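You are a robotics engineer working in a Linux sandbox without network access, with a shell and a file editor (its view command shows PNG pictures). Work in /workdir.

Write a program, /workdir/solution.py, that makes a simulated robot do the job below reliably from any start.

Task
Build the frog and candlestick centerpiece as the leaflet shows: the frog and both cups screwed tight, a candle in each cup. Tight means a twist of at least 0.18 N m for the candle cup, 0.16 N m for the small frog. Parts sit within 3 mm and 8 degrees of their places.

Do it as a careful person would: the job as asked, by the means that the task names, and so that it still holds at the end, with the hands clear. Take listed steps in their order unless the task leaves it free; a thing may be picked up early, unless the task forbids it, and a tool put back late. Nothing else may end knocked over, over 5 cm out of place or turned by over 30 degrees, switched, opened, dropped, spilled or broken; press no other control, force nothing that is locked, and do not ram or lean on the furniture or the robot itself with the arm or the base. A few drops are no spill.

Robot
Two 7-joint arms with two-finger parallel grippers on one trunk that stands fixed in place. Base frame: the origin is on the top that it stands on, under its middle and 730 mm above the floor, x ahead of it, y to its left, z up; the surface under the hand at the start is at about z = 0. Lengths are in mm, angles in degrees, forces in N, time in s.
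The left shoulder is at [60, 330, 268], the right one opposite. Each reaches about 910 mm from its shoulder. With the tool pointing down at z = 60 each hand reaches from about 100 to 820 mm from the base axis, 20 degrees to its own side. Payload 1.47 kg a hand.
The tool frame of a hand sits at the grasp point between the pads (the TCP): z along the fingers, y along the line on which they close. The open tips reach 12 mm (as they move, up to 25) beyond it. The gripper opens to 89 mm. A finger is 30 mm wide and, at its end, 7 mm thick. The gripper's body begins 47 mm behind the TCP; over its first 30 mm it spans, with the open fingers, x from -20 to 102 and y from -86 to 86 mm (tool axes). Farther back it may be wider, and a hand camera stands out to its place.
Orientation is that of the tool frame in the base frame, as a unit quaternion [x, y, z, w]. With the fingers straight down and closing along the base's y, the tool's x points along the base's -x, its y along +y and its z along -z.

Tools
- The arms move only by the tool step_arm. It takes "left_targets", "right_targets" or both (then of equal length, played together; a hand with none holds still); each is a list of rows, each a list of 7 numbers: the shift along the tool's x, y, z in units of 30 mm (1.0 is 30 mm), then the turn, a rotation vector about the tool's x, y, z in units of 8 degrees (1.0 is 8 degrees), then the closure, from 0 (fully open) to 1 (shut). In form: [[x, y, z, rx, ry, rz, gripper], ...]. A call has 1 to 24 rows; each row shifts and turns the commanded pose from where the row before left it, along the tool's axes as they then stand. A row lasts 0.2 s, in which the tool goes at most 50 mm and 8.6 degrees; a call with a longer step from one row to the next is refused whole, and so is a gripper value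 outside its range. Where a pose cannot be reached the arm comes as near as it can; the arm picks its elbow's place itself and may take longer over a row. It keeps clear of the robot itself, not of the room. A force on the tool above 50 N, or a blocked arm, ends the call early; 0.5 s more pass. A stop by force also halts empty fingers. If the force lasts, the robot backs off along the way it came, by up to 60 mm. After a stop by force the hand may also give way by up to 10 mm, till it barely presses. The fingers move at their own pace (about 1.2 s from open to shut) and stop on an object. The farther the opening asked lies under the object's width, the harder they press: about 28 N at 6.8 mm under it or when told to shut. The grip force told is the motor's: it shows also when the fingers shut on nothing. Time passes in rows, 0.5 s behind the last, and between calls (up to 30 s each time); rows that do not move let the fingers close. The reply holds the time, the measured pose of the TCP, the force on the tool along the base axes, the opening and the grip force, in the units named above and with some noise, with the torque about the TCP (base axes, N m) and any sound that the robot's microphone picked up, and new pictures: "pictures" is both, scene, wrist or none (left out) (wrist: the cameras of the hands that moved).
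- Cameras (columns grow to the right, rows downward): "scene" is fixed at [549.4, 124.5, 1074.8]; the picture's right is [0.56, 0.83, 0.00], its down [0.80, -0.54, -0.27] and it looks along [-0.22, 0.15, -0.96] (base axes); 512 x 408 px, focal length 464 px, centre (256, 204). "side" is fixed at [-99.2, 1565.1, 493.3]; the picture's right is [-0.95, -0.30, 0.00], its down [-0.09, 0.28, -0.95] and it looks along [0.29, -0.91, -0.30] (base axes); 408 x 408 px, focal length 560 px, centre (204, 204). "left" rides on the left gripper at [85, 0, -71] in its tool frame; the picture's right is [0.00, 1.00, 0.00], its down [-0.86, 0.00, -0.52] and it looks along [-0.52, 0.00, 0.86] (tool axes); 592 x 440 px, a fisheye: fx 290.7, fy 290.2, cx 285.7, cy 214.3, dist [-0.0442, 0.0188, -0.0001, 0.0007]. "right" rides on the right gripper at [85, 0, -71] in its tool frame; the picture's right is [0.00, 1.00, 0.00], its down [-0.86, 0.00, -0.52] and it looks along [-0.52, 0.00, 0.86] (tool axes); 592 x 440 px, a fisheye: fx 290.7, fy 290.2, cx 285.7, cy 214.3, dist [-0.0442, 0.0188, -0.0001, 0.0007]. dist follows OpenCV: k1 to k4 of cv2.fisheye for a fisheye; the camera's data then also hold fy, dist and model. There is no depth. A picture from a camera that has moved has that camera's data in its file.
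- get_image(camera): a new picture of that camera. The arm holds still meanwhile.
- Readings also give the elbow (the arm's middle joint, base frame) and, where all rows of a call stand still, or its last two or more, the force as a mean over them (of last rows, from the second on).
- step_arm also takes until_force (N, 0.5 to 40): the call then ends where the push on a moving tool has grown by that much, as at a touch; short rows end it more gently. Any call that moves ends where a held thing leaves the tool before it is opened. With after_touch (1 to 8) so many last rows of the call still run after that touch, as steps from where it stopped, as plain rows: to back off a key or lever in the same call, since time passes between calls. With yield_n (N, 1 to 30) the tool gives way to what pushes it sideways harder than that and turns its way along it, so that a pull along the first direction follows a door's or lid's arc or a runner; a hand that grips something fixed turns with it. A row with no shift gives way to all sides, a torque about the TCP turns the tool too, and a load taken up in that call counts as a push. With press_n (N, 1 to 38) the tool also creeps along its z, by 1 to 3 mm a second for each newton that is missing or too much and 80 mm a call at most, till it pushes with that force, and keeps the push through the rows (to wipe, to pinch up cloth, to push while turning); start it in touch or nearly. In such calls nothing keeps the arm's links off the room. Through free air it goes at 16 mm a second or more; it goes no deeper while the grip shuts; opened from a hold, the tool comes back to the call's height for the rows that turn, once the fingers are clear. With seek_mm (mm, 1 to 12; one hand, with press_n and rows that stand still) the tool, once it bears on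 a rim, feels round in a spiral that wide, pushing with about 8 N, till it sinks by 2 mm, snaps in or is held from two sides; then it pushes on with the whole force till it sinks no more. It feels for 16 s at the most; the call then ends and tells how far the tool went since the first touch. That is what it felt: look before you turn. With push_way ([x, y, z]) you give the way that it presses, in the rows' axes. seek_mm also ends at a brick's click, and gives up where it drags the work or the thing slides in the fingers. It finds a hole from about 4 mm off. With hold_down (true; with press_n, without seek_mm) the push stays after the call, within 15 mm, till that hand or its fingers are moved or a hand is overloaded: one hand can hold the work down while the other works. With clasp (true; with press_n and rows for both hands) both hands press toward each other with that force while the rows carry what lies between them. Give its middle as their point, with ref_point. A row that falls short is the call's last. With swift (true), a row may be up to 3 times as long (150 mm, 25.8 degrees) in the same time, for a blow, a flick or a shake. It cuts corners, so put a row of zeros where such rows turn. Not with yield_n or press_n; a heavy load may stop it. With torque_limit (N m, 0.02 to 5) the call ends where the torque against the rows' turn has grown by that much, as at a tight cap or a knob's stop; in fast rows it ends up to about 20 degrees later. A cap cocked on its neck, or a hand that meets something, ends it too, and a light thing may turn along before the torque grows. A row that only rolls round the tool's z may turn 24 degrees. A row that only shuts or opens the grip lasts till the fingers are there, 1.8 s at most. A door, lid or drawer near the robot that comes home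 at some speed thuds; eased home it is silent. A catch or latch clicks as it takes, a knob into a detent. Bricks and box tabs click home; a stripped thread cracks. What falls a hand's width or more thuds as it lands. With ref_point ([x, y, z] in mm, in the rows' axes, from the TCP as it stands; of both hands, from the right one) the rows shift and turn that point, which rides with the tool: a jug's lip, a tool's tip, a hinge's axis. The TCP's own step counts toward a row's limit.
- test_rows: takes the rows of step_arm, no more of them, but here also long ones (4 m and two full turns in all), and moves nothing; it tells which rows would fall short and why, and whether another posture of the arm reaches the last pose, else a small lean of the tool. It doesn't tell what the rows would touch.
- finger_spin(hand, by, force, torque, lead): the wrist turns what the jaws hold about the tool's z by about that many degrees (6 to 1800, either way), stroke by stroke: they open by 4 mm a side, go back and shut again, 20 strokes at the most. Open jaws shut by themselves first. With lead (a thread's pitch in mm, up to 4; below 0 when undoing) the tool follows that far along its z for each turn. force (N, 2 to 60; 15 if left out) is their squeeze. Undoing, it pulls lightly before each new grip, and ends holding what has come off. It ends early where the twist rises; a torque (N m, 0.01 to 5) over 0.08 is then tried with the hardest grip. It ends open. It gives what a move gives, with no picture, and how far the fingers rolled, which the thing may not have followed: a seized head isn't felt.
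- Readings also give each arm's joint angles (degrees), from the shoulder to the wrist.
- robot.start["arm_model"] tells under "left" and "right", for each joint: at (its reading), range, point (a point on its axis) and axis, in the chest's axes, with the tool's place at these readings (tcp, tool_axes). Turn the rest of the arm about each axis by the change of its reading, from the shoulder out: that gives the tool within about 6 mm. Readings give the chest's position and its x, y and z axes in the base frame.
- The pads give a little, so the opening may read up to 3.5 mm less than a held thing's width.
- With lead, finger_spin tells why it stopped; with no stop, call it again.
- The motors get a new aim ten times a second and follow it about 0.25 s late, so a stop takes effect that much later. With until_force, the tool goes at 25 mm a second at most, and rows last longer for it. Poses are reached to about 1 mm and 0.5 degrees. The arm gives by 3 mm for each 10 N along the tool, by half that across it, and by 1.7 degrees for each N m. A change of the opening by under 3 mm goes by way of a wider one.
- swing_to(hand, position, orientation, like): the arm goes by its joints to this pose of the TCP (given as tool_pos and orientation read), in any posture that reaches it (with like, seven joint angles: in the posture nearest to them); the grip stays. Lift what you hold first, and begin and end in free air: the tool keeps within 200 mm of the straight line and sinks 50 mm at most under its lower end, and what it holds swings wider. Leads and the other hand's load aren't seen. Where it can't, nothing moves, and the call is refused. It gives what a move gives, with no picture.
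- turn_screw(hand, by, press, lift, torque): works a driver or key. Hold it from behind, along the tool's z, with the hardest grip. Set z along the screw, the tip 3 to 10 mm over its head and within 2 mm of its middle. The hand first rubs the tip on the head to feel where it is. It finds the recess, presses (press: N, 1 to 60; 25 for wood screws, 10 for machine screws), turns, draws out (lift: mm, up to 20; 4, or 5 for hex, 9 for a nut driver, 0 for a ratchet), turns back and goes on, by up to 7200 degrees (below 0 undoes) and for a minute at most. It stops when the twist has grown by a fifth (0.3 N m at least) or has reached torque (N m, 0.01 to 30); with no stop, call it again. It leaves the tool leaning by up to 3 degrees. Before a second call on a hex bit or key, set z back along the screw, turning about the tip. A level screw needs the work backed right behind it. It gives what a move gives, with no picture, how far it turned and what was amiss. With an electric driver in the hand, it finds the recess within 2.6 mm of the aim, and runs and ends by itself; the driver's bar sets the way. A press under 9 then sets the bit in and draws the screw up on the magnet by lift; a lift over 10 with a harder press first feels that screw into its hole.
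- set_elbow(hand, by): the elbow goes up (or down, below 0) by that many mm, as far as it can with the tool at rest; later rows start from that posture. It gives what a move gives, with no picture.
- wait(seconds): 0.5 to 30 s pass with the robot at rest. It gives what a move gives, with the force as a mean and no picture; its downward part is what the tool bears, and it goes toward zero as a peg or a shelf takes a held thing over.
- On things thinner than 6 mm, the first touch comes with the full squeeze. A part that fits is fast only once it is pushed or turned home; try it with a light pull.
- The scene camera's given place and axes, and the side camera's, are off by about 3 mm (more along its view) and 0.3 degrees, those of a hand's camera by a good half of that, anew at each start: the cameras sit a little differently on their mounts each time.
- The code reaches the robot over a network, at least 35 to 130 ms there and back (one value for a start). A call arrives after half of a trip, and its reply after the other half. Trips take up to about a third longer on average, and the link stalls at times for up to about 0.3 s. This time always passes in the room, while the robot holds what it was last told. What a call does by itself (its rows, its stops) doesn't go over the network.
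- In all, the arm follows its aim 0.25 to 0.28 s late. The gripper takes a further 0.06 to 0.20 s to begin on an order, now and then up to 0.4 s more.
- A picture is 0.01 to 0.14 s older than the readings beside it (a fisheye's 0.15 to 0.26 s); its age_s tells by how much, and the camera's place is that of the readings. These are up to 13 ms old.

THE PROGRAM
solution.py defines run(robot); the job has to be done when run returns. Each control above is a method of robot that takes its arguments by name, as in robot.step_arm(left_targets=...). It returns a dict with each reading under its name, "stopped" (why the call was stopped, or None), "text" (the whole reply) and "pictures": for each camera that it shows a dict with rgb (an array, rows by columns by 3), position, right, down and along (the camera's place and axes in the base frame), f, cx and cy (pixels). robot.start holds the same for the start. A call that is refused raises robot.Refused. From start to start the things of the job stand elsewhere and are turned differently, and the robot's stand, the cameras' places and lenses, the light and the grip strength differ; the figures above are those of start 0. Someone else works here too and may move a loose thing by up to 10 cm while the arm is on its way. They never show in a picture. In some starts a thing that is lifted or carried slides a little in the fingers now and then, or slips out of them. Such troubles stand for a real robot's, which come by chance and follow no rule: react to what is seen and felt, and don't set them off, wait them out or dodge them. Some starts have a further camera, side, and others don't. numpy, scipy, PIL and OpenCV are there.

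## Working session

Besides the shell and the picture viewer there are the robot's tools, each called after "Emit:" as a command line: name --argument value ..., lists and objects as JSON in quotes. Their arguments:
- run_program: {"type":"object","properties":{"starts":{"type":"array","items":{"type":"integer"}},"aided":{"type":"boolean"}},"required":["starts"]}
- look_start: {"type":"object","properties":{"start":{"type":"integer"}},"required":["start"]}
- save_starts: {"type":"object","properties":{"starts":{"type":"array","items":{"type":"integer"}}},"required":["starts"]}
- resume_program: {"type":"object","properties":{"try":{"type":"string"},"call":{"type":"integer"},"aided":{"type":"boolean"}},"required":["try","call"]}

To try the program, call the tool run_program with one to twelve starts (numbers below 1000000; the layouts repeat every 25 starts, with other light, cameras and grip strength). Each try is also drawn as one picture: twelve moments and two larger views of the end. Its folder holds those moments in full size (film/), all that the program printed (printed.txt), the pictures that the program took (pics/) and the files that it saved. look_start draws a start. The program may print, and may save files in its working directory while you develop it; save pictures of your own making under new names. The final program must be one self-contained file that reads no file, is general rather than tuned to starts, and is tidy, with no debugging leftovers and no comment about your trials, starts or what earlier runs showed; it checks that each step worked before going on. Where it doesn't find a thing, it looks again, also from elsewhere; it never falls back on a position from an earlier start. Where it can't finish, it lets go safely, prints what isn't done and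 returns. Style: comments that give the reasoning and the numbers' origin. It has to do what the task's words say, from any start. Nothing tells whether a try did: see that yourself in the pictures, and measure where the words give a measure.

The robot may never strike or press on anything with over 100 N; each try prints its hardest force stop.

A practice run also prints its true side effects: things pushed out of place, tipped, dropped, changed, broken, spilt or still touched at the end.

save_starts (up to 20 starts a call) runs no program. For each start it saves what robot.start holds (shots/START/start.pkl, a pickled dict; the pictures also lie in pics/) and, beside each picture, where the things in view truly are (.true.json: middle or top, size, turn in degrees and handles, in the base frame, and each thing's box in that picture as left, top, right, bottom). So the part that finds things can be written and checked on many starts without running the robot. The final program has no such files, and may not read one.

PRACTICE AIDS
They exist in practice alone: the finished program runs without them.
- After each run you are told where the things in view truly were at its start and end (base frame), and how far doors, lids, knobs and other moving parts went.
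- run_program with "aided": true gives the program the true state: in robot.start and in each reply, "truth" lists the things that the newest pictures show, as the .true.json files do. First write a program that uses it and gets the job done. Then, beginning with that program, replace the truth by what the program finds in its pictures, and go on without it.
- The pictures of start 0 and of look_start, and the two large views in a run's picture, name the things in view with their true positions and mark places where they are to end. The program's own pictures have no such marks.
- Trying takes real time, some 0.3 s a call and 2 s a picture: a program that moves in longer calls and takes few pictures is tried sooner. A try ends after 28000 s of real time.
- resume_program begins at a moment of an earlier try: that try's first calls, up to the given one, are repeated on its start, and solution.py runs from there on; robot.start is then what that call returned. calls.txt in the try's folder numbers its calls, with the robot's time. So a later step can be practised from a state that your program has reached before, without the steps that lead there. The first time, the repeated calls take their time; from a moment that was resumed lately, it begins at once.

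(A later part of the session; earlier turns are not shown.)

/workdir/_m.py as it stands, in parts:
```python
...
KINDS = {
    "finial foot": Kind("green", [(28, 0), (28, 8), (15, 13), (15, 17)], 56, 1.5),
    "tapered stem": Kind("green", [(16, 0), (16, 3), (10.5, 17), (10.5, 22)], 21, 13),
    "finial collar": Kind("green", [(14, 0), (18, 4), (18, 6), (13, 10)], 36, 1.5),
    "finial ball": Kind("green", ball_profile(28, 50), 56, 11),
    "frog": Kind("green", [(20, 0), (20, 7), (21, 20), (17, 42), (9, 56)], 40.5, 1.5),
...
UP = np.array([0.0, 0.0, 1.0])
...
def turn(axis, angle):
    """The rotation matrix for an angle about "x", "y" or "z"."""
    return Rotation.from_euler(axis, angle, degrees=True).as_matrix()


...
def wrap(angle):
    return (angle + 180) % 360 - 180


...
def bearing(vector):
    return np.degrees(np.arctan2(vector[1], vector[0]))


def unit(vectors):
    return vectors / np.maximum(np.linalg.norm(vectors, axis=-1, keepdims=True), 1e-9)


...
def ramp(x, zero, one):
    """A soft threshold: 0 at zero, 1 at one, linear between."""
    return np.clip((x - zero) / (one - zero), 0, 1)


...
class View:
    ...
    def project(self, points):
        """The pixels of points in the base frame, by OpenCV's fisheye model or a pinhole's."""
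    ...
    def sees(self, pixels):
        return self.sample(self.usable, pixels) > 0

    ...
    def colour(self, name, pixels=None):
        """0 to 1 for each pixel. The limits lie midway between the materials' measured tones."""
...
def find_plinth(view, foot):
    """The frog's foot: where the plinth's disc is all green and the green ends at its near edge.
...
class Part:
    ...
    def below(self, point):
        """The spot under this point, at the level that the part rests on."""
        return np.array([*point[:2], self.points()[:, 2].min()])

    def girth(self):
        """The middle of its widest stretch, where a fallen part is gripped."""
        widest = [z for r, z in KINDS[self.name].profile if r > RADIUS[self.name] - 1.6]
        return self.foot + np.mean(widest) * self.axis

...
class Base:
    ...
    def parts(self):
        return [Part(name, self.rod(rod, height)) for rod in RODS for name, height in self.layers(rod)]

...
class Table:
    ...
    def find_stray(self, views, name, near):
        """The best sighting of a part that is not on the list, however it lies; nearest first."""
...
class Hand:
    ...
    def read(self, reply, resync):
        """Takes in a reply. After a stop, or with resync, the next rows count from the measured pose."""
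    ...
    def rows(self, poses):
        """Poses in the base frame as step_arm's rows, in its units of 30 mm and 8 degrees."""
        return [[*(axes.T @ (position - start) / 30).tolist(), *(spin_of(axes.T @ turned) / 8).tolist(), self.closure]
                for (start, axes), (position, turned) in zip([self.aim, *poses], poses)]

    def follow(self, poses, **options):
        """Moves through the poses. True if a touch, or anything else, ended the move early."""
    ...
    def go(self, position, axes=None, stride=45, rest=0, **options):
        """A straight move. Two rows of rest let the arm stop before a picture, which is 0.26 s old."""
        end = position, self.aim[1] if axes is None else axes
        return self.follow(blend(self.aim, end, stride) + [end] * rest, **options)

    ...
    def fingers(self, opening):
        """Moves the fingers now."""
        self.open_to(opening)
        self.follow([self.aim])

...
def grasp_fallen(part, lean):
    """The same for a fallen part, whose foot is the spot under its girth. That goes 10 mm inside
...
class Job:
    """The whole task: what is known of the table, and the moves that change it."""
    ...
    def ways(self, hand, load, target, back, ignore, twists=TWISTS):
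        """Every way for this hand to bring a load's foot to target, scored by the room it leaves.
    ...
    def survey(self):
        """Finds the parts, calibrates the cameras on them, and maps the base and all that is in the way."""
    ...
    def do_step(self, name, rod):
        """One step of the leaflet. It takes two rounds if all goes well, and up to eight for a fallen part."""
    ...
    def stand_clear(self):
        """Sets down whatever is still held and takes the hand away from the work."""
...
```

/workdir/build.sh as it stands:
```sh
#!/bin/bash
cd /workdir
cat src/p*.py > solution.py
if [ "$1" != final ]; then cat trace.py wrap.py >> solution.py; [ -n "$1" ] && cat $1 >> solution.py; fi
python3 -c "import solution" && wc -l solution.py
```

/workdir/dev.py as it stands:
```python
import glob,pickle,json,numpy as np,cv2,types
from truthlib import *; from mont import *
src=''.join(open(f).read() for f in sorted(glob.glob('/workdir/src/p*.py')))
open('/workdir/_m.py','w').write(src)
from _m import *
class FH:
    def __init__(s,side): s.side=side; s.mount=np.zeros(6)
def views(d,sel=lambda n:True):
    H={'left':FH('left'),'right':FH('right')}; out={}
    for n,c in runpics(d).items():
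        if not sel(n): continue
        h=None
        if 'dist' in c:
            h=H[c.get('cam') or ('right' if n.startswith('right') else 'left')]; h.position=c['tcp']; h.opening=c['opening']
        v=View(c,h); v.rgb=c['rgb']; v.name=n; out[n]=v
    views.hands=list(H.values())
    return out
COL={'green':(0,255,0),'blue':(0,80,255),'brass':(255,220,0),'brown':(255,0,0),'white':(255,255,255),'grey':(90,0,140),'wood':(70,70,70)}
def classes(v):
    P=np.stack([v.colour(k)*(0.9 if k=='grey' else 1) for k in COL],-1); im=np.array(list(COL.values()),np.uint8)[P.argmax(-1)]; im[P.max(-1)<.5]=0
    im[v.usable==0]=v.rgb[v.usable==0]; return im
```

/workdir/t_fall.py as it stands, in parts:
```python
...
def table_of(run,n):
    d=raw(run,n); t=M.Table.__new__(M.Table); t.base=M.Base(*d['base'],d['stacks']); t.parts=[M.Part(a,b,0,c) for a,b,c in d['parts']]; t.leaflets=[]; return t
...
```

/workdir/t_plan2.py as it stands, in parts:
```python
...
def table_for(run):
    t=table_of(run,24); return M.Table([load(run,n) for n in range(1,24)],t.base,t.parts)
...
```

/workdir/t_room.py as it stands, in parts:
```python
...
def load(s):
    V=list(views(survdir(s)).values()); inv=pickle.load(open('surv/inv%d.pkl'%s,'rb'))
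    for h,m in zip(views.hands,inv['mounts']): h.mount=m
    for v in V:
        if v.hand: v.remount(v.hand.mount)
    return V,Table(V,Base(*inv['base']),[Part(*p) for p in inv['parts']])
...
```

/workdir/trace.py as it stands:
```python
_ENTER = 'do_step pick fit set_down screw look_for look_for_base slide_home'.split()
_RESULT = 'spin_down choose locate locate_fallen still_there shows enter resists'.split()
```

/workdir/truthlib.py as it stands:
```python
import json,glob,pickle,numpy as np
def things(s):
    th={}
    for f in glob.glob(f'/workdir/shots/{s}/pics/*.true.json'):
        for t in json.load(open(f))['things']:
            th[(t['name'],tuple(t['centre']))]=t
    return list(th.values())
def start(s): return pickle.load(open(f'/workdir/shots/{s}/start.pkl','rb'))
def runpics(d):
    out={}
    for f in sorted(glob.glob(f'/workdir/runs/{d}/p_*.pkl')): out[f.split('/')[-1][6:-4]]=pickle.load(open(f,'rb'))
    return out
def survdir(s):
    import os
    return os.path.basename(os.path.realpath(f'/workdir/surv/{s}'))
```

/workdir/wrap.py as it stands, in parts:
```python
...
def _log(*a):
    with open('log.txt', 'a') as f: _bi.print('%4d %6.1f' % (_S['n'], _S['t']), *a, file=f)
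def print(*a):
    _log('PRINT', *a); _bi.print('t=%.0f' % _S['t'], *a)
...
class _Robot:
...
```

```bash
cd /workdir; sed -n 1,14p t_fall.py; cat > t_ring.py <<'E'
from t_plan2 import *
run='041_start68'
T=table_for(run); t=table_of(run,69); T.base,T.parts=t.base,t.parts
J=M.Job(R); J.table=T
p=T.find_stray([load(run,n) for n in (67,68,69)],'spacer ring',np.array([349.,-282,0])); T.parts.append(p)
print(p.foot,p.axis,p.below(p.girth()),T.base.middle,T.base.yaw,T.leaflets)
pickle.dump((T,p),open('/tmp/ring.pkl','wb'))
for hand in J.hands:
  for lean in (-65,-45,-30,-20,-10,0,10,15,20,25,30,35,45,50):
    ws=J.ways(hand,M.grasp_fallen(p,lean),p.below(p.girth()),60,p)
    ws.sort(key=lambda w:-w.score)
    print(hand.side,lean,[(round(w.score),round(M.bearing(w.goal[1][:,0])),round(np.degrees(np.arcsin(abs(p.axis@w.goal[1][:,1]))))) for w in ws[:4]])
E
python3 t_ring.py
```

```text
from vlib import *
import ast, sys, time
def cases():
    out=[]
    for d in sorted(glob.glob('runs/023_*')):
        run=d[5:]; at=None
        for l in open(d+'/log.txt'):
            m=re.search(r'DROP (.*) mode \d at \[(.*)\]',l)
            if m: at=np.array(m.group(2).split(),float)
            m=re.search(r'(DROPPED2?) (.*?) (\[[\d, ]*\]) (.*)',l)
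            if m:
                c=dict(run=run,name=m.group(2),pics=ast.literal_eval(m.group(3)),truth=ast.literal_eval(m.group(4)),at=at)
                if m.group(1)=='DROPPED2':
                    c['truth']=[t for t in c['truth'] if out[-1]['truth'] and apart(t['centre'],out[-1]['truth'][0]['centre'])<20]; c['first']=out[-1]['pics']; out[-1]=c
[ 349.2 -364.8   29.3] [-0.4  0.2  0.9] [ 347.5 -363.8   22. ] [ 384.5 -380.2    0. ] 109.45708035039834 [(array([ 600., -368.,    0.]), 0), (array([  560., -1120.,     0.]), -10)]
left -65 [(-115, -127, 27), (-119, -77, 20), (-121, -137, 26), (-122, -47, 8)]
left -45 [(-115, -127, 27), (-118, -57, 12), (-124, -47, 8), (-129, -137, 26)]
left -30 [(-104, -57, 12), (-108, -67, 16), (-111, -117, 27), (-118, -87, 23)]
left -20 [(-77, -67, 16), (-90, -77, 20), (-100, -87, 23), (-101, -97, 25)]
left -10 [(-53, -57, 12), (-69, -67, 16), (-77, -47, 8), (-86, -77, 20)]
left 0 []
left 10 [(-95, 163, 6), (-141, 63, 27)]
left 15 [(-49, 173, 10), (-50, 163, 6), (-125, 63, 27), (-147, 53, 27)]
left 20 [(-29, 173, 10), (-36, 163, 6), (-116, 63, 27), (-137, 53, 27)]
left 25 [(-116, 63, 27), (-118, 163, 6), (-122, -177, 14), (-127, 53, 27)]
left 30 [(-112, 63, 27), (-122, 53, 27), (-143, 43, 26), (-212, 163, 6)]
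left 35 [(-109, 63, 27), (-121, 53, 27), (-131, 43, 26), (-299, 163, 6)]
left 45 [(-116, 53, 27), (-130, 43, 26), (-141, 63, 27), (-439, 163, 6)]
left 50 [(-113, 53, 27), (-126, 43, 26), (-148, 63, 27), (-486, 163, 6)]
right -65 [(-95, 53, 27), (-95, 63, 27), (-96, 43, 26), (-101, 73, 26)]
right -45 [(-98, 53, 27), (-99, 63, 27), (-100, 43, 26), (-108, 73, 26)]
right -30 [(-101, 53, 27), (-101, 43, 26), (-105, -67, 16), (-106, 63, 27)]
right -20 [(-80, -67, 16), (-90, -77, 19), (-95, 33, 24), (-100, 43, 26)]
right -10 [(-55, -57, 12), (-57, 13, 18), (-69, -67, 16), (-69, 3, 14)]
right 0 [(-66, -17, 6), (-66, -27, 1), (-66, -37, 3), (-70, -7, 10)]
right 10 [(-73, 113, 16), (-82, 123, 12), (-87, 103, 19), (-103, -137, 26)]
right 15 [(-52, 123, 12), (-72, 113, 16), (-89, 103, 19), (-99, 93, 22)]
right 20 [(-54, 123, 12), (-74, 113, 16), (-91, 103, 19), (-100, 93, 22)]
right 25 [(-55, 123, 12), (-88, 113, 16), (-98, 103, 19), (-102, 93, 22)]
right 30 [(-66, 123, 12), (-102, -127, 27), (-102, -137, 26), (-106, 113, 16)]
right 35 [(-92, 123, 12), (-100, -127, 27), (-102, -137, 26), (-104, -117, 27)]
right 45 [(-99, -127, 27), (-100, -117, 27), (-101, -137, 26), (-108, -107, 26)]
right 50 [(-98, -127, 27), (-100, -117, 27), (-100, -137, 26), (-105, -107, 26)]
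```

```bash
cd /workdir; cp -r src old/src_041; cat > exp_pull.py <<'E'
def _pull(job, hand, label):
    start = hand.aim; out = []
    for up in (0, 1, 2, 3, 4, 5):
        end = start[0] + up * UP, start[1]
        r = job.robot.r.step_arm(**{f"{hand.side}_targets": hand.rows([end] * 4)}, pictures="none"); hand.aim = end; hand.read(r, False)
        f = r[hand.side + '_ft_force']
        out.append('%d:z%.1f F%.1f(%.1f)' % (up, hand.position[2] - start[0][2], f[2], np.hypot(*f[:2])))
    _log('RES', hand.load.name, label, 'op', hand.opening, 'under %.1f' % (start[0][2] - hand.load.foot[2]), *out)
    hand.go(*start)
def _screw(job, hand):
    _pull(job, hand, 'free  ')
    start = hand.aim
    hand.follow([(start[0], start[1] @ turn("z", 10 * row)) for row in range(1, 23)], press_n=4, torque_limit=0.15, yield_n=2)
    _pull(job, hand, 'turned')
    hand.load = None
    hand.read(job.robot.finger_spin(hand=hand.side, by=180, force=15, torque=0.2, lead=0.9), resync=True)
    hand.fingers(70)
Job.screw = _screw
def _exp(robot):
    job = Job(robot); job.survey()
    for step in (('frog', 'middle'), ('candle cup', 'tall')):
        job.do_step(*step)
    job.stand_clear()
def run(robot):
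    try: _exp(_Robot(robot))
    except Exception: _log(_tb.format_exc())
E
./build.sh exp_pull.py
```

```text
1848 solution.py
```

Emit:
run_program --starts '[62,35,60,58,33,65]' --aided true

```text
start 62: the program ran to its end; ended at 303 s after 173 calls; force stops 0; side effects: none; picture: runs/043_start62/film.png
truly, at the start (base frame, mm): three-rod base middle [305.0, -178.0, 90.0], turned -88.0 degrees; round foot middle [112.0, -144.0, 9.0], turned 64.0 degrees; ball bead middle [397.0, -258.0, 15.0], turned 175.0 degrees; vase spindle middle [434.0, 56.0, 26.0], turned 13.0 degrees; spacer ring middle [275.0, 37.0, 5.0], turned -8.0 degrees; spool spindle middle [504.0, 81.0, 15.0], turned 37.0 degrees; drip pan middle [60.0, -546.0, 6.0], turned -165.0 degrees; finial foot middle [280.0, -560.0, 9.0], turned -9.0 degrees; tapered stem middle [58.0, 70.0, 11.0], turned 32.0 degrees; finial collar middle [182.0, -58.0, 5.0], turned 179.0 degrees; finial ball middle [511.0, -553.0, 25.0], turned -64.0 degrees; round foot middle [199.0, -225.0, 9.0], turned 134.0 degrees; vase spindle middle [381.0, -560.0, 26.0], turned -67.0 degrees; ball bead middle [405.0, -92.0, 15.0], turned -178.0 degrees; drip pan middle [171.0, -377.0, 6.0], turned 77.0 degrees; short candle middle [485.0, -667.0, 44.0], turned 105.0 degrees
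truly, at the end (base frame, mm): three-rod base middle [305.0, -174.0, 90.0], turned -88.0 degrees; round foot middle [112.0, -144.0, 9.0], turned 64.0 degrees; ball bead middle [397.0, -258.0, 15.0], turned 175.0 degrees; vase spindle middle [434.0, 56.0, 26.0], turned 13.0 degrees; spacer ring middle [275.0, 37.0, 5.0], turned -8.0 degrees; spool spindle middle [504.0, 81.0, 15.0], turned 37.0 degrees; drip pan middle [60.0, -546.0, 6.0], turned -165.0 degrees; finial foot middle [280.0, -560.0, 9.0], turned -9.0 degrees; tapered stem middle [58.0, 70.0, 11.0], turned 32.0 degrees; finial collar middle [182.0, -58.0, 5.0], turned 179.0 degrees; finial ball middle [511.0, -553.0, 25.0], turned -64.0 degrees; round foot middle [199.0, -225.0, 9.0], turned 134.0 degrees; vase spindle middle [381.0, -560.0, 26.0], turned -67.0 degrees; ball bead middle [405.0, -92.0, 15.0], turned -178.0 degrees; drip pan middle [171.0, -377.0, 6.0], turned 77.0 degrees; short candle middle [485.0, -667.0, 44.0], turned 105.0 degrees
t=94 frog: the frog does not sit right in the grip
t=111 frog: the frog does not sit right in the grip

start 35: the program ran to its end; ended at 260 s after 145 calls; force stops 0; side effects: none; picture: runs/043_start35/film.png
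truly, at the start (base frame, mm): three-rod base middle [339.0, -132.0, 90.0], turned -92.0 degrees; round foot middle [154.0, 160.0, 9.0], turned 64.0 degrees; ball bead middle [518.0, -561.0, 15.0], turned -119.0 degrees; vase spindle middle [237.0, -10.0, 26.0], turned -120.0 degrees; spacer ring middle [197.0, -169.0, 5.0], turned 29.0 degrees; spool spindle middle [425.0, -172.0, 15.0], turned -91.0 degrees; drip pan middle [228.0, -417.0, 6.0], turned -70.0 degrees; finial foot middle [187.0, -273.0, 9.0], turned 72.0 degrees; tapered stem middle [251.0, -86.0, 11.0], turned 81.0 degrees; finial collar middle [430.0, 170.0, 5.0], turned -62.0 degrees; finial ball middle [412.0, -448.0, 25.0], turned 82.0 degrees; round foot middle [84.0, -454.0, 9.0], turned -121.0 degrees; vase spindle middle [447.0, -265.0, 26.0], turned 39.0 degrees; ball bead middle [322.0, 192.0, 15.0], turned -44.0 degrees; drip pan middle [269.0, 110.0, 6.0], turned -5.0 degrees; short candle middle [297.0, -327.0, 44.0], turned -93.0 degrees
truly, at the end (base frame, mm): three-rod base middle [335.0, -136.0, 90.0], turned -91.0 degrees; round foot middle [154.0, 160.0, 9.0], turned 64.0 degrees; ball bead middle [518.0, -561.0, 15.0], turned -119.0 degrees; vase spindle middle [237.0, -10.0, 26.0], turned -120.0 degrees; spacer ring middle [197.0, -169.0, 5.0], turned 29.0 degrees; spool spindle middle [425.0, -172.0, 15.0], turned -91.0 degrees; drip pan middle [228.0, -417.0, 6.0], turned -70.0 degrees; finial foot middle [187.0, -273.0, 9.0], turned 72.0 degrees; tapered stem middle [251.0, -86.0, 11.0], turned 81.0 degrees; finial collar middle [430.0, 170.0, 5.0], turned -62.0 degrees; finial ball middle [412.0, -448.0, 25.0], turned 82.0 degrees; round foot middle [84.0, -454.0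, 9.0], turned -121.0 degrees; vase spindle middle [447.0, -265.0, 26.0], turned 39.0 degrees; ball bead middle [322.0, 192.0, 15.0], turned -44.0 degrees; drip pan middle [269.0, 110.0, 6.0], turned -5.0 degrees; short candle middle [297.0, -327.0, 44.0], turned -93.0 degrees

start 60: the program ran to its end; ended at 258 s after 147 calls; force stops 0; side effects: none; picture: runs/043_start60/film.png
truly, at the start (base frame, mm): three-rod base middle [339.0, -132.0, 90.0], turned -92.0 degrees; round foot middle [154.0, 160.0, 9.0], turned 64.0 degrees; ball bead middle [518.0, -561.0, 15.0], turned -119.0 degrees; vase spindle middle [237.0, -10.0, 26.0], turned -120.0 degrees; spacer ring middle [197.0, -169.0, 5.0], turned 29.0 degrees; spool spindle middle [425.0, -172.0, 15.0], turned -91.0 degrees; drip pan middle [228.0, -417.0, 6.0], turned -70.0 degrees; finial foot middle [187.0, -273.0, 9.0], turned 72.0 degrees; tapered stem middle [251.0, -86.0, 11.0], turned 81.0 degrees; finial collar middle [430.0, 170.0, 5.0], turned -62.0 degrees; finial ball middle [412.0, -448.0, 25.0], turned 82.0 degrees; round foot middle [84.0, -454.0, 9.0], turned -121.0 degrees; vase spindle middle [447.0, -265.0, 26.0], turned 39.0 degrees; ball bead middle [322.0, 192.0, 15.0], turned -44.0 degrees; drip pan middle [269.0, 110.0, 6.0], turned -5.0 degrees; short candle middle [297.0, -327.0, 44.0], turned -93.0 degrees
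truly, at the end (base frame, mm): three-rod base middle [336.0, -137.0, 90.0], turned -91.0 degrees; round foot middle [154.0, 160.0, 9.0], turned 64.0 degrees; ball bead middle [518.0, -561.0, 15.0], turned -119.0 degrees; vase spindle middle [237.0, -10.0, 26.0], turned -120.0 degrees; spacer ring middle [197.0, -169.0, 5.0], turned 29.0 degrees; spool spindle middle [425.0, -172.0, 15.0], turned -91.0 degrees; drip pan middle [228.0, -417.0, 6.0], turned -70.0 degrees; finial foot middle [187.0, -273.0, 9.0], turned 72.0 degrees; tapered stem middle [251.0, -86.0, 11.0], turned 81.0 degrees; finial collar middle [430.0, 170.0, 5.0], turned -62.0 degrees; finial ball middle [412.0, -448.0, 25.0], turned 82.0 degrees; round foot middle [84.0, -454.0, 9.0], turned -121.0 degrees; vase spindle middle [447.0, -265.0, 26.0], turned 39.0 degrees; ball bead middle [322.0, 192.0, 15.0], turned -44.0 degrees; drip pan middle [269.0, 110.0, 6.0], turned -5.0 degrees; short candle middle [297.0, -327.0, 44.0], turned -93.0 degrees

start 58: the program ran to its end; ended at 264 s after 148 calls; force stops 0; side effects: none; picture: runs/043_start58/film.png
truly, at the start (base frame, mm): three-rod base middle [343.0, -138.0, 90.0], turned -90.0 degrees; round foot middle [119.0, 199.0, 9.0], turned -124.0 degrees; ball bead middle [261.0, -444.0, 15.0], turned -134.0 degrees; vase spindle middle [204.0, -141.0, 26.0], turned -119.0 degrees; spacer ring middle [356.0, 118.0, 5.0], turned 81.0 degrees; spool spindle middle [234.0, 62.0, 15.0], turned 37.0 degrees; drip pan middle [236.0, -247.0, 6.0], turned -1.0 degrees; finial foot middle [199.0, -349.0, 9.0], turned -40.0 degrees; tapered stem middle [269.0, 168.0, 11.0], turned -133.0 degrees; finial collar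 middle [605.0, 144.0, 5.0], turned -152.0 degrees; finial ball middle [463.0, -481.0, 25.0], turned 13.0 degrees; round foot middle [72.0, -453.0, 9.0], turned 153.0 degrees; vase spindle middle [435.0, -6.0, 26.0], turned 165.0 degrees; ball bead middle [166.0, -59.0, 15.0], turned 107.0 degrees; drip pan middle [95.0, 53.0, 6.0], turned 142.0 degrees; short candle middle [347.0, -416.0, 44.0], turned 26.0 degrees
truly, at the end (base frame, mm): three-rod base middle [341.0, -138.0, 90.0], turned -90.0 degrees; round foot middle [119.0, 199.0, 9.0], turned -124.0 degrees; ball bead middle [261.0, -444.0, 15.0], turned -134.0 degrees; vase spindle middle [204.0, -141.0, 26.0], turned -119.0 degrees; spacer ring middle [356.0, 118.0, 5.0], turned 81.0 degrees; spool spindle middle [234.0, 62.0, 15.0], turned 37.0 degrees; drip pan middle [236.0, -247.0, 6.0], turned -1.0 degrees; finial foot middle [199.0, -349.0, 9.0], turned -40.0 degrees; tapered stem middle [269.0, 168.0, 11.0], turned -133.0 degrees; finial collar middle [605.0, 144.0, 5.0], turned -152.0 degrees; finial ball middle [463.0, -481.0, 25.0], turned 13.0 degrees; round foot middle [72.0, -453.0, 9.0], turned 153.0 degrees; vase spindle middle [435.0, -6.0, 26.0], turned 165.0 degrees; ball bead middle [166.0, -59.0, 15.0], turned 107.0 degrees; drip pan middle [95.0, 53.0, 6.0], turned 142.0 degrees; short candle middle [347.0, -416.0, 44.0], turned 26.0 degrees

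start 33: the program ran to its end; ended at 256 s after 147 calls; force stops 0; side effects: none; picture: runs/043_start33/film.png
truly, at the start (base frame, mm): three-rod base middle [343.0, -138.0, 90.0], turned -90.0 degrees; round foot middle [119.0, 199.0, 9.0], turned -124.0 degrees; ball bead middle [261.0, -444.0, 15.0], turned -134.0 degrees; vase spindle middle [204.0, -141.0, 26.0], turned -119.0 degrees; spacer ring middle [356.0, 118.0, 5.0], turned 81.0 degrees; spool spindle middle [234.0, 62.0, 15.0], turned 37.0 degrees; drip pan middle [236.0, -247.0, 6.0], turned -1.0 degrees; finial foot middle [199.0, -349.0, 9.0], turned -40.0 degrees; tapered stem middle [269.0, 168.0, 11.0], turned -133.0 degrees; finial collar middle [605.0, 144.0, 5.0], turned -152.0 degrees; finial ball middle [463.0, -481.0, 25.0], turned 13.0 degrees; round foot middle [72.0, -453.0, 9.0], turned 153.0 degrees; vase spindle middle [435.0, -6.0, 26.0], turned 165.0 degrees; ball bead middle [166.0, -59.0, 15.0], turned 107.0 degrees; drip pan middle [95.0, 53.0, 6.0], turned 142.0 degrees; short candle middle [347.0, -416.0, 44.0], turned 26.0 degrees
truly, at the end (base frame, mm): three-rod base middle [342.0, -139.0, 90.0], turned -90.0 degrees; round foot middle [119.0, 199.0, 9.0], turned -124.0 degrees; ball bead middle [261.0, -444.0, 15.0], turned -134.0 degrees; vase spindle middle [204.0, -141.0, 26.0], turned -119.0 degrees; spacer ring middle [356.0, 118.0, 5.0], turned 81.0 degrees; spool spindle middle [234.0, 62.0, 15.0], turned 37.0 degrees; drip pan middle [236.0, -247.0, 6.0], turned -1.0 degrees; finial foot middle [199.0, -349.0, 9.0], turned -40.0 degrees; tapered stem middle [269.0, 168.0, 11.0], turned -133.0 degrees; finial collar middle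 [605.0, 144.0, 5.0], turned -152.0 degrees; finial ball middle [463.0, -481.0, 25.0], turned 13.0 degrees; round foot middle [72.0, -453.0, 9.0], turned 153.0 degrees; vase spindle middle [435.0, -6.0, 26.0], turned 165.0 degrees; ball bead middle [166.0, -59.0, 15.0], turned 107.0 degrees; drip pan middle [95.0, 53.0, 6.0], turned 142.0 degrees; short candle middle [347.0, -416.0, 44.0], turned 26.0 degrees

start 65: the program ran to its end; ended at 267 s after 151 calls; force stops 0; side effects: none; picture: runs/043_start65/film.png
truly, at the start (base frame, mm): three-rod base middle [334.0, 263.0, 90.0], turned -89.0 degrees; round foot middle [154.0, 447.0, 9.0], turned 103.0 degrees; ball bead middle [424.0, 159.0, 15.0], turned 92.0 degrees; vase spindle middle [453.0, 264.0, 26.0], turned 160.0 degrees; spacer ring middle [281.0, -64.0, 5.0], turned 32.0 degrees; spool spindle middle [399.0, 460.0, 15.0], turned 29.0 degrees; drip pan middle [477.0, -247.0, 6.0], turned -177.0 degrees; finial foot middle [417.0, 10.0, 9.0], turned 9.0 degrees; tapered stem middle [464.0, 351.0, 11.0], turned -116.0 degrees; finial collar middle [181.0, 258.0, 5.0], turned -42.0 degrees; finial ball middle [185.0, -21.0, 25.0], turned 113.0 degrees; round foot middle [167.0, -176.0, 9.0], turned 136.0 degrees; vase spindle middle [38.0, -116.0, 26.0], turned 100.0 degrees; ball bead middle [220.0, 95.0, 15.0], turned -86.0 degrees; drip pan middle [379.0, -135.0, 6.0], turned -116.0 degrees; short candle middle [285.0, -148.0, 44.0], turned 54.0 degrees
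truly, at the end (base frame, mm): three-rod base middle [327.0, 256.0, 90.0], turned -88.0 degrees; round foot middle [154.0, 447.0, 9.0], turned 103.0 degrees; ball bead middle [424.0, 159.0, 15.0], turned 92.0 degrees; vase spindle middle [453.0, 264.0, 26.0], turned 160.0 degrees; spacer ring middle [281.0, -64.0, 5.0], turned 32.0 degrees; spool spindle middle [399.0, 460.0, 15.0], turned 29.0 degrees; drip pan middle [477.0, -247.0, 6.0], turned -177.0 degrees; finial foot middle [417.0, 10.0, 9.0], turned 9.0 degrees; tapered stem middle [464.0, 351.0, 11.0], turned -116.0 degrees; finial collar middle [181.0, 258.0, 5.0], turned -42.0 degrees; finial ball middle [185.0, -21.0, 25.0], turned 113.0 degrees; round foot middle [167.0, -176.0, 9.0], turned 136.0 degrees; vase spindle middle [38.0, -116.0, 26.0], turned 100.0 degrees; ball bead middle [220.0, 95.0, 15.0], turned -86.0 degrees; drip pan middle [379.0, -135.0, 6.0], turned -116.0 degrees; short candle middle [285.0, -148.0, 44.0], turned 54.0 degrees
```

```bash
cd /workdir; grep "RES\|PRINT\|thud\|Error" runs/043*/log.txt | cut -c10-17,38-260
```

```text
start33/RES frog free   op 42.3 under 124.5 0:z0.0 F1.4(1.2) 1:z0.9 F-0.2(0.6) 2:z1.8 F-0.4(0.4) 3:z2.7 F-0.2(0.8) 4:z3.4 F-0.6(0.6) 5:z5.2 F0.4(1.0)
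start33/RES frog turned op 42.3 under 124.6 0:z0.0 F2.6(2.0) 1:z0.0 F1.4(3.1) 2:z0.2 F-1.1(4.1) 3:z0.4 F-0.8(3.5) 4:z1.6 F1.0(1.5) 5:z2.6 F-0.2(0.8)
start33/RES candle cup free   op 31.2 under 174.9 0:z0.0 F0.7(0.3) 1:z0.0 F-1.8(0.6) 2:z1.7 F-0.3(0.3) 3:z3.4 F-0.5(0.3) 4:z4.1 F-1.2(0.4) 5:z4.8 F-0.4(0.6)
start33/RES candle cup turned op 31.2 under 174.0 0:z0.0 F1.8(2.9) 1:z0.0 F-0.9(4.2) 2:z0.0 F-1.6(5.3) 3:z0.0 F-3.0(5.0) 4:z0.1 F-3.7(4.6) 5:z0.0 F-5.3(4.4)
start35/RES frog free   op 41.5 under 124.5 0:z0.0 F5.6(1.2) 1:z0.0 F3.1(2.2) 2:z0.0 F1.9(2.0) 3:z0.1 F0.2(3.0) 4:z0.8 F-1.6(2.9) 5:z2.6 F0.1(0.2)
start35/RES frog turned op 41.5 under 124.0 0:z0.0 F4.6(2.5) 1:z0.0 F2.1(2.2) 2:z0.1 F-0.2(3.2) 3:z0.1 F-2.9(4.2) 4:z0.1 F-6.1(3.7) 5:z0.1 F-6.7(4.1)
start35/RES candle cup free   op 31.3 under 174.6 0:z0.0 F0.0(1.7) 1:z0.0 F-2.1(1.2) 2:z2.1 F0.0(0.9) 3:z3.2 F0.0(0.7) 4:z3.9 F-0.5(1.0) 5:z4.4 F-1.0(0.2)
start35/RES candle cup turned op 31.3 under 174.0 0:z0.0 F3.5(3.7) 1:z0.0 F0.1(5.2) 2:z0.0 F-2.3(6.4) 3:z0.0 F-2.0(3.9) 4:z0.0 F-3.4(3.8) 5:z0.2 F-4.7(3.6)
start58/RES frog free   op 42.6 under 124.4 0:z0.0 F0.0(1.4) 1:z1.1 F0.3(1.1) 2:z2.9 F-0.6(0.3) 3:z2.9 F-0.4(0.8) 4:z4.2 F-0.2(0.7) 5:z5.0 F-0.6(0.9)
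start58/RES frog turned op 42.6 under 124.9 0:z0.0 F3.8(2.8) 1:z0.1 F0.1(4.9) 2:z0.2 F-1.5(5.5) 3:z1.7 F1.4(2.7) 4:z2.1 F0.7(0.1) 5:z2.8 F-0.2(0.3)
start58/RES candle cup free   op 31.1 under 174.2 0:z0.0 F0.3(0.4) 1:z0.0 F-2.4(0.2) 2:z3.5 F-0.8(0.9) 3:z4.0 F-0.1(0.4) 4:z4.6 F-0.3(0.4) 5:z5.5 F0.1(0.6)
start58/RES candle cup turned op 31.1 under 173.5 0:z0.0 F3.6(0.9) 1:z0.0 F1.6(1.5) 2:z0.0 F-0.6(4.6) 3:z0.0 F-2.3(4.1) 4:z0.0 F-3.6(5.0) 5:z0.0 F-3.9(4.4)
start60/RES frog free   op 41.5 under 123.1 0:z0.0 F4.4(1.6) 1:z0.0 F1.0(4.4) 2:z0.0 F0.2(4.5) 3:z0.9 F-0.4(4.2) 4:z1.9 F-0.2(2.5) 5:z2.6 F-0.8(1.0)
start60/RES frog turned op 41.1 under 121.4 0:z0.0 F2.8(3.8) 1:z0.0 F1.0(2.5) 2:z0.1 F-0.2(2.3) 3:z0.1 F-1.0(2.7) 4:z0.1 F-3.8(3.4) 5:z0.1 F-8.0(2.8)
start60/RES candle cup free   op 31.5 under 176.0 0:z0.0 F0.1(0.4) 1:z0.0 F0.3(2.2) 2:z1.7 F0.0(0.3) 3:z3.5 F-1.0(0.9) 4:z4.4 F0.1(0.3) 5:z4.4 F0.2(1.2)
start60/RES candle cup turned op 31.5 under 174.1 0:z0.0 F3.6(2.3) 1:z0.0 F0.2(3.4) 2:z0.0 F0.3(3.1) 3:z0.0 F-3.6(3.5) 4:z0.1 F-4.0(4.0) 5:z0.1 F-7.0(4.1)
start62/PRINT frog: the frog does not sit right in the grip
start62/PRINT frog: the frog does not sit right in the grip
start62/RES frog free   op 41.2 under 123.5 0:z0.0 F7.8(6.3) 1:z0.0 F6.5(6.1) 2:z0.0 F7.5(6.3) 3:z0.0 F3.9(3.7) 4:z0.0 F1.4(3.4) 5:z0.0 F0.5(3.4)
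start62/RES frog turned op 40.8 under 122.5 0:z0.0 F2.4(2.1) 1:z0.0 F0.9(2.6) 2:z0.0 F1.1(2.4) 3:z0.0 F-2.7(2.8) 4:z0.0 F-3.8(4.4) 5:z0.0 F-6.6(3.4)
start62/RES candle cup free   op 31.2 under 174.7 0:z0.0 F0.5(0.9) 1:z0.0 F-2.7(1.2) 2:z1.6 F-0.5(0.4) 3:z3.5 F-0.1(0.9) 4:z4.2 F0.0(0.4) 5:z5.2 F-0.4(0.7)
start62/RES candle cup turned op 31.2 under 170.4 0:z0.0 F4.0(3.7) 1:z0.0 F3.0(5.0) 2:z0.1 F-0.5(6.3) 3:z0.2 F-1.0(6.7) 4:z0.2 F-3.2(4.9) 5:z0.2 F-4.0(4.0)
start65/RES frog free   op 40.5 under 124.2 0:z0.0 F4.9(0.7) 1:z0.0 F3.2(1.2) 2:z0.0 F2.7(1.3) 3:z0.0 F0.4(1.5) 4:z0.1 F-2.4(4.6) 5:z0.1 F-2.8(3.7)
start65/RES frog turned op 40.5 under 123.6 0:z0.0 F3.6(3.1) 1:z0.0 F2.2(4.4) 2:z0.0 F0.8(4.2) 3:z0.0 F-0.8(3.8) 4:z-0.1 F-2.6(4.8) 5:z-0.1 F-2.1(4.5)
start65/RES candle cup free   op 31.1 under 174.8 0:z0.0 F-2.5(0.5) 1:z0.0 F-2.3(1.2) 2:z2.6 F0.8(0.3) 3:z3.0 F0.0(1.2) 4:z3.9 F-0.2(0.8) 5:z4.9 F-0.3(0.7)
start65/RES candle cup turned op 31.1 under 173.8 0:z0.0 F4.1(1.1) 1:z0.0 F1.0(3.3) 2:z0.0 F-0.7(3.8) 3:z-0.1 F-5.4(1.6) 4:z-0.1 F-6.5(0.8) 5:z0.1 F-9.8(0.8)
```

```bash
cd /workdir; python3 - <<'E'
import glob,re,collections,numpy as np
from dev import KINDS
D=collections.defaultdict(list)
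for f in sorted(glob.glob('runs/0[2-4]*/log.txt')):
    L=open(f).read().split('\n')
    for i,l in enumerate(L):
        m=re.search(r'= still_there pic\d+ Part\(([a-z ]+) \[.*-> True',l)
        if m and 'tilt' not in l:
            o=re.search(r'op ([\d.]+) ([\d.]+)',L[i+1])
            if o: D[m.group(1)].append(float(o.group(1))-KINDS[m.group(1)].width)
for k,v in D.items(): v=np.sort(v).round(1); print(k,len(v),v[:3],np.median(v),v[-6:])
print(np.sort(D['frog']).round(1))
E
```

```text
finial foot 72 [-1.4 -1.4 -1.4] -0.5 [-0.1  0.   0.   0.   0.2  0.2]
tapered stem 67 [-0.9 -0.8 -0.7] -0.3 [0.1 0.1 0.1 0.2 0.4 0.5]
finial collar 71 [-1.  -1.  -0.9] -0.4 [0.1 0.1 0.1 0.1 0.3 0.3]
finial ball 74 [-1.8 -1.5 -1.5] -0.7 [-0.2 -0.2 -0.2 -0.2 -0.2 -0.1]
frog 116 [-0.2 -0.2 -0.1] 1.95 [2.9 2.9 3.2 4.  4.2 4.4]
round foot 127 [-1.5 -1.5 -1.4] -0.5 [0.  0.  0.  0.2 0.2 0.4]
ball bead 135 [-1.2 -1.1 -1.1] -0.5 [-0.1 -0.1 -0.1 -0.1  0.   0. ]
vase spindle 129 [-1.5 -1.4 -1.3] -0.7 [-0.4 -0.4 -0.3 -0.3 -0.3 -0.3]
spacer ring 65 [-1.1 -1.1 -0.9] -0.3 [0.1 0.1 0.1 0.1 0.1 0.1]
spool spindle 69 [-1.2 -1.  -0.9] -0.5 [0.  0.1 0.1 0.1 0.1 0.2]
drip pan 125 [-1.4 -1.4 -1.3] -0.5 [0.1 0.2 0.2 0.3 0.3 0.3]
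candle cup 148 [-0.4 -0.3 -0.2] 0.2 [0.5 0.5 0.5 0.5 0.6 0.6]
candle 114 [-0.8 -0.8 -0.6] -0.2 [0.2 0.2 0.2 0.2 0.3 0.4]
[-0.2 -0.2 -0.1 -0.1 -0.1 -0.1  0.   0.   0.   0.   0.2  0.2  0.3  0.3
  0.3  0.4  0.4  0.4  0.4  0.6  0.6  0.7  0.7  0.7  0.8  0.8  0.9  0.9
  0.9  1.   1.   1.   1.1  1.1  1.1  1.2  1.2  1.3  1.3  1.5  1.5  1.5
  1.6  1.6  1.6  1.6  1.6  1.7  1.7  1.7  1.8  1.8  1.8  1.8  1.8  1.9
  1.9  1.9  2.   2.   2.   2.   2.1  2.1  2.1  2.1  2.1  2.2  2.2  2.2
  2.2  2.3  2.3  2.3  2.3  2.3  2.3  2.4  2.4  2.4  2.5  2.5  2.5  2.5
  2.5  2.5  2.6  2.6  2.6  2.6  2.6  2.6  2.6  2.6  2.7  2.7  2.7  2.7
  2.7  2.7  2.7  2.7  2.7  2.8  2.8  2.8  2.8  2.8  2.8  2.9  2.9  2.9
  3.2  4.   4.2  4.4]
```

```bash
cd /workdir; grep -n "def \|^class " src/p1_view.py; sed -n '/def colour/,/def outline/p' src/p1_view.py | head -40; sed -n '/^def find_plinth/,/^$/p' src/p*.py
```

```text
9:def finger_tip(opening):
15:def unburn(rgb):
26:class View:
29:    def __init__(self, picture, hand=None):
41:    def remount(self, mount):
46:    def mask_gripper(self, opening):
61:    def paint(self, mask, name, foot, axis, value):
66:    def project(self, points):
78:    def rays(self, pixels):
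89:    def on_level(self, pixels, height):
94:    def sample(self, image, pixels):
101:    def sees(self, pixels):
104:    def sort_colours(self, rgb):
121:    def colour(self, name, pixels=None):
137:    def normals(self, points, tangents):
142:    def outline(self, name, foot, axis=UP, count=48):
162:    def edge_strength(self, points, tangents, span):
174:def bore(name, foot, axis=UP, count=16):
181:def find_bore(view, name, foot, axis=UP):
193:def part_edges(view, name, foot, axis=UP):
201:def plinth(view, foot, axis=UP):
210:def find_plinth(view, foot):
221:def close_edges(view, name, foot, axis=UP):
226:def match(models, motions, spans):
248:    def found(amounts):
265:def shift(vector):
    def colour(self, name, pixels=None):
        """0 to 1 for each pixel. The limits lie midway between the materials' measured tones."""
        light, red, yellow = np.moveaxis(self.tones if pixels is None else self.sample(self.tones, pixels), -1, 0)
        if name == "green":
            return ramp(red, -0.14, -0.26) * ramp(yellow - red, 0.1, 0.3)
        if name == "blue":
            return ramp(red, -0.17, -0.27) * ramp(yellow, -0.24, -0.36)
        if name == "brass":
            return ramp(yellow - red, 0.08, 0.2) * ramp(red, -0.24, -0.18) * ramp(yellow - 0.25 * light, -0.2, -0.1)
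        if name == "brown":
            return ramp(red - yellow, 0.06, 0.14) * ramp(red, -0.08, -0.02) * ramp(light, 0.2, 0)
        if name == "white":
            return ramp(red, -0.05, -0.1) * ramp(red, -0.28, -0.22) * ramp(yellow, 0, -0.05) * ramp(light, -0.4, -0.1)
        # Wood, lit or in shade.
        return ramp(abs(red - 0.4 * yellow), 0.09, 0.05) * ramp(abs(yellow), 0.17, 0.11) * ramp(light, -1.4, -1.1)

    def normals(self, points, tangents):
        """The picture's direction across an edge at each of its points."""
        along = unit(self.project(points + 0.1 * unit(tangents)) - self.project(points))
        return along[:, ::-1] * [1, -1]

    def outline(self, name, foot, axis=UP, count=48):
def find_plinth(view, foot):
    """The frog's foot: where the plinth's disc is all green and the green ends at its near edge.
    The search goes 16 mm each way, as far as the frog's body can mislead a fit of its outline."""
    shifts = np.mgrid[-16:17, -16:17, :1].reshape(3, -1).T[:, None]
    spokes, green = plinth(view, foot)[0] - foot, view.colour("green").astype(np.float32)
    inside, beyond, body = (view.sample(green, view.project(foot + shifts + points)).mean(1)
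                            for points in (0.92 * spokes, 1.08 * spokes, circles([(18, 3), (10, 7)], 0)))
    foot = foot + shifts[np.argmax(inside - beyond + body), 0]
    return foot + [*match([(view, *plinth(view, foot))], LEVEL_SHIFTS, [1.5, 1.5])[0], 0]
```

```bash
cd /workdir; cat > t_face0.py <<'E'
from vlib import *
import os
out=[]
for f in sorted(glob.glob('runs/0[2-4]*/log.txt')):
    run=f.split('/')[1]; L=open(f).read().split('\n')
    for i,l in enumerate(L):
        m=re.search(r'= still_there pic(\d+) Part\(frog \[(.*?)\].*-> True',l)
        if m and 'tilt' not in l:
            o=re.search(r'op ([\d.]+) ([\d.]+)',L[i+1]); n=int(m.group(1))
            if not o or not os.path.exists('runs/%s/v_%03d.pkl'%(run,n)): continue
            foot=np.array([*map(float,m.group(2).split()),0]); S=[]
            try: vs=[load(run,n-1),load(run,n)]
            except Exception as e: continue
            for v in vs:
                ft=M.find_plinth(v,foot)
                spots=ft+np.mgrid[-50:51:2,-50:51:2,28:29].reshape(3,-1).T; px=v.project(spots)
                S.append((v.position-ft,M.unit(spots-v.position),(2*v.colour('green',px)-1)*v.sees(px)))
            out.append(dict(run=run,n=n,foot=foot,closing=M.bearing(vs[1].tool[:,1]),w=float(o.group(1)),S=S))
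pickle.dump(out,open('/tmp/frogs.pkl','wb')); print(len(out))
E
time python3 t_face0.py
cat > t_face1.py <<'E'
from vlib import *
from scipy.optimize import minimize
D=pickle.load(open('/tmp/frogs.pkl','rb'))
def balls(p):
    b=[(p[0],0,p[1],p[2]),(p[3],0,p[4],p[5])]
    for s in (-1,1): b+=[(p[6],s*p[7],p[8],p[9])]
    return np.array(b)
def score(S,B,a,soft=False):
    pos,rays,g=S; c=B[:,:3]@turn('z',a).T-pos
    d=np.sqrt(np.maximum((c**2).sum(1)-(rays@c.T)**2,0))-B[:,3]
    return ramp(d.min(1),1,-1)@g
p=np.array([-3,24,19, 8,42,13, 9,8,52,5.])
A=np.arange(0,360,5)
for it in range(4):
    F=[A[np.argmax([sum(score(S,balls(p),a) for S in d['S']) for a in A])] for d in D]
    sub=list(zip(D,F))[::2]
    r=minimize(lambda p:-np.mean([score(S,balls(p),a) for d,a in sub for S in d['S']]),p,method='L-BFGS-B',options=dict(eps=0.05,maxiter=15)); p=r.x; print(p.round(1),r.fun,flush=True)
p=p.round()
F1=[A[np.argmax([score(d['S'][0],balls(p),a) for a in A])] for d in D]
rows=sorted((int(wrap(f-d['closing'])),int(wrap(f1-f)),d['w']) for d,f,f1 in zip(D,F,F1))
print(' '.join('%d(%d):%.1f'%r for r in rows))
pickle.dump(F,open('/tmp/frogF.pkl','wb'))
E
time python3 t_face1.py
```

```text
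116
[-0.6 11.5 22.1 11.1 36.7 13.3  8.1  5.9 50.2 -0.3] -427.44940953590174
[-0.7 11.4 22.1 11.7 35.9 13.4  8.1  5.9 50.2 -0.6] -446.11764765472674
[-0.7 11.4 22.1 11.9 35.6 13.4  8.1  5.9 50.3 -0.6] -446.9140140438131
[-0.7 11.4 22.1 11.9 35.4 13.5  8.1  5.9 50.4 -0.8] -446.9977217314548
-178(15):43.3 -169(5):42.8 -162(0):42.3 -162(0):42.4 -162(0):42.6 -162(5):42.3 -158(-5):42.2 -149(0):43.2 -149(5):43.2 -148(5):43.2 -147(5):43.3 -142(0):43.1 -142(0):43.4 -140(0):43.1 -140(0):43.3 -140(5):43.0 -139(0):42.8 -139(0):43.0 -139(0):43.3 -123(0):41.6 -121(0):41.8 -120(0):42.0 -119(0):41.5 -118(-5):42.1 -118(0):41.6 -118(0):41.7 -108(5):40.9 -83(0):40.3 -83(0):40.4 -83(0):40.5 -70(0):40.3 -70(0):40.7 -69(0):40.8 -61(0):41.6 -61(0):41.7 -58(0):41.2 -42(-5):42.9 -42(0):43.1 -42(0):43.2 -42(0):43.7 -17(-5):42.5 -14(-5):42.5 -14(-5):42.6 -4(-5):44.5 -3(0):43.1 0(-10):43.0 0(-5):42.6 0(-5):43.1 1(-5):43.1 1(-5):43.3 1(-5):44.9 4(-5):42.8 7(-5):42.3 12(-10):42.3 12(-5):42.4 13(-5):42.4 17(-5):43.2 24(-5):42.8 25(-5):42.8 28(-5):42.7 29(-5):42.5 32(-5):43.1 32(0):42.6 33(-10):43.0 33(-10):43.3 41(-5):42.1 42(-10):42.7 43(-10):42.7 43(-5):42.6 46(-5):42.0 53(65):42.2 59(50):41.3 59(55):41.4 59(65):40.7 60(15):41.4 61(40):41.2 61(45):41.1 62(20):40.8 66(30):41.3 72(-15):40.9 72(-10):40.9 74(5):40.5 77(-5):40.4 87(-10):40.5 101(5):40.5 103(-20):40.4 108(-15):40.4 111(5):40.8 111(5):41.2 120(-30):40.9 120(-20):41.1 126(-75):41.5 126(-75):41.5 126(-70):41.4 129(10):42.1 134(5):42.0 140(0):42.1 142(10):42.9 142(10):43.0 143(0):42.8 143(0):42.9 153(5):43.2 153(5):43.4 153(5):43.4 162(5):44.7 164(5):42.7 167(0):43.0 167(0):43.2 167(0):43.2 169(5):41.8 169(5):42.1 169(5):42.2 169(5):42.5 177(0):42.3 177(0):43.1 177(5):43.2
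real	0m6.297s
user	0m6.110s
sys	0m0.257s

real	0m50.152s
user	0m53.714s
sys	0m0.056s
```

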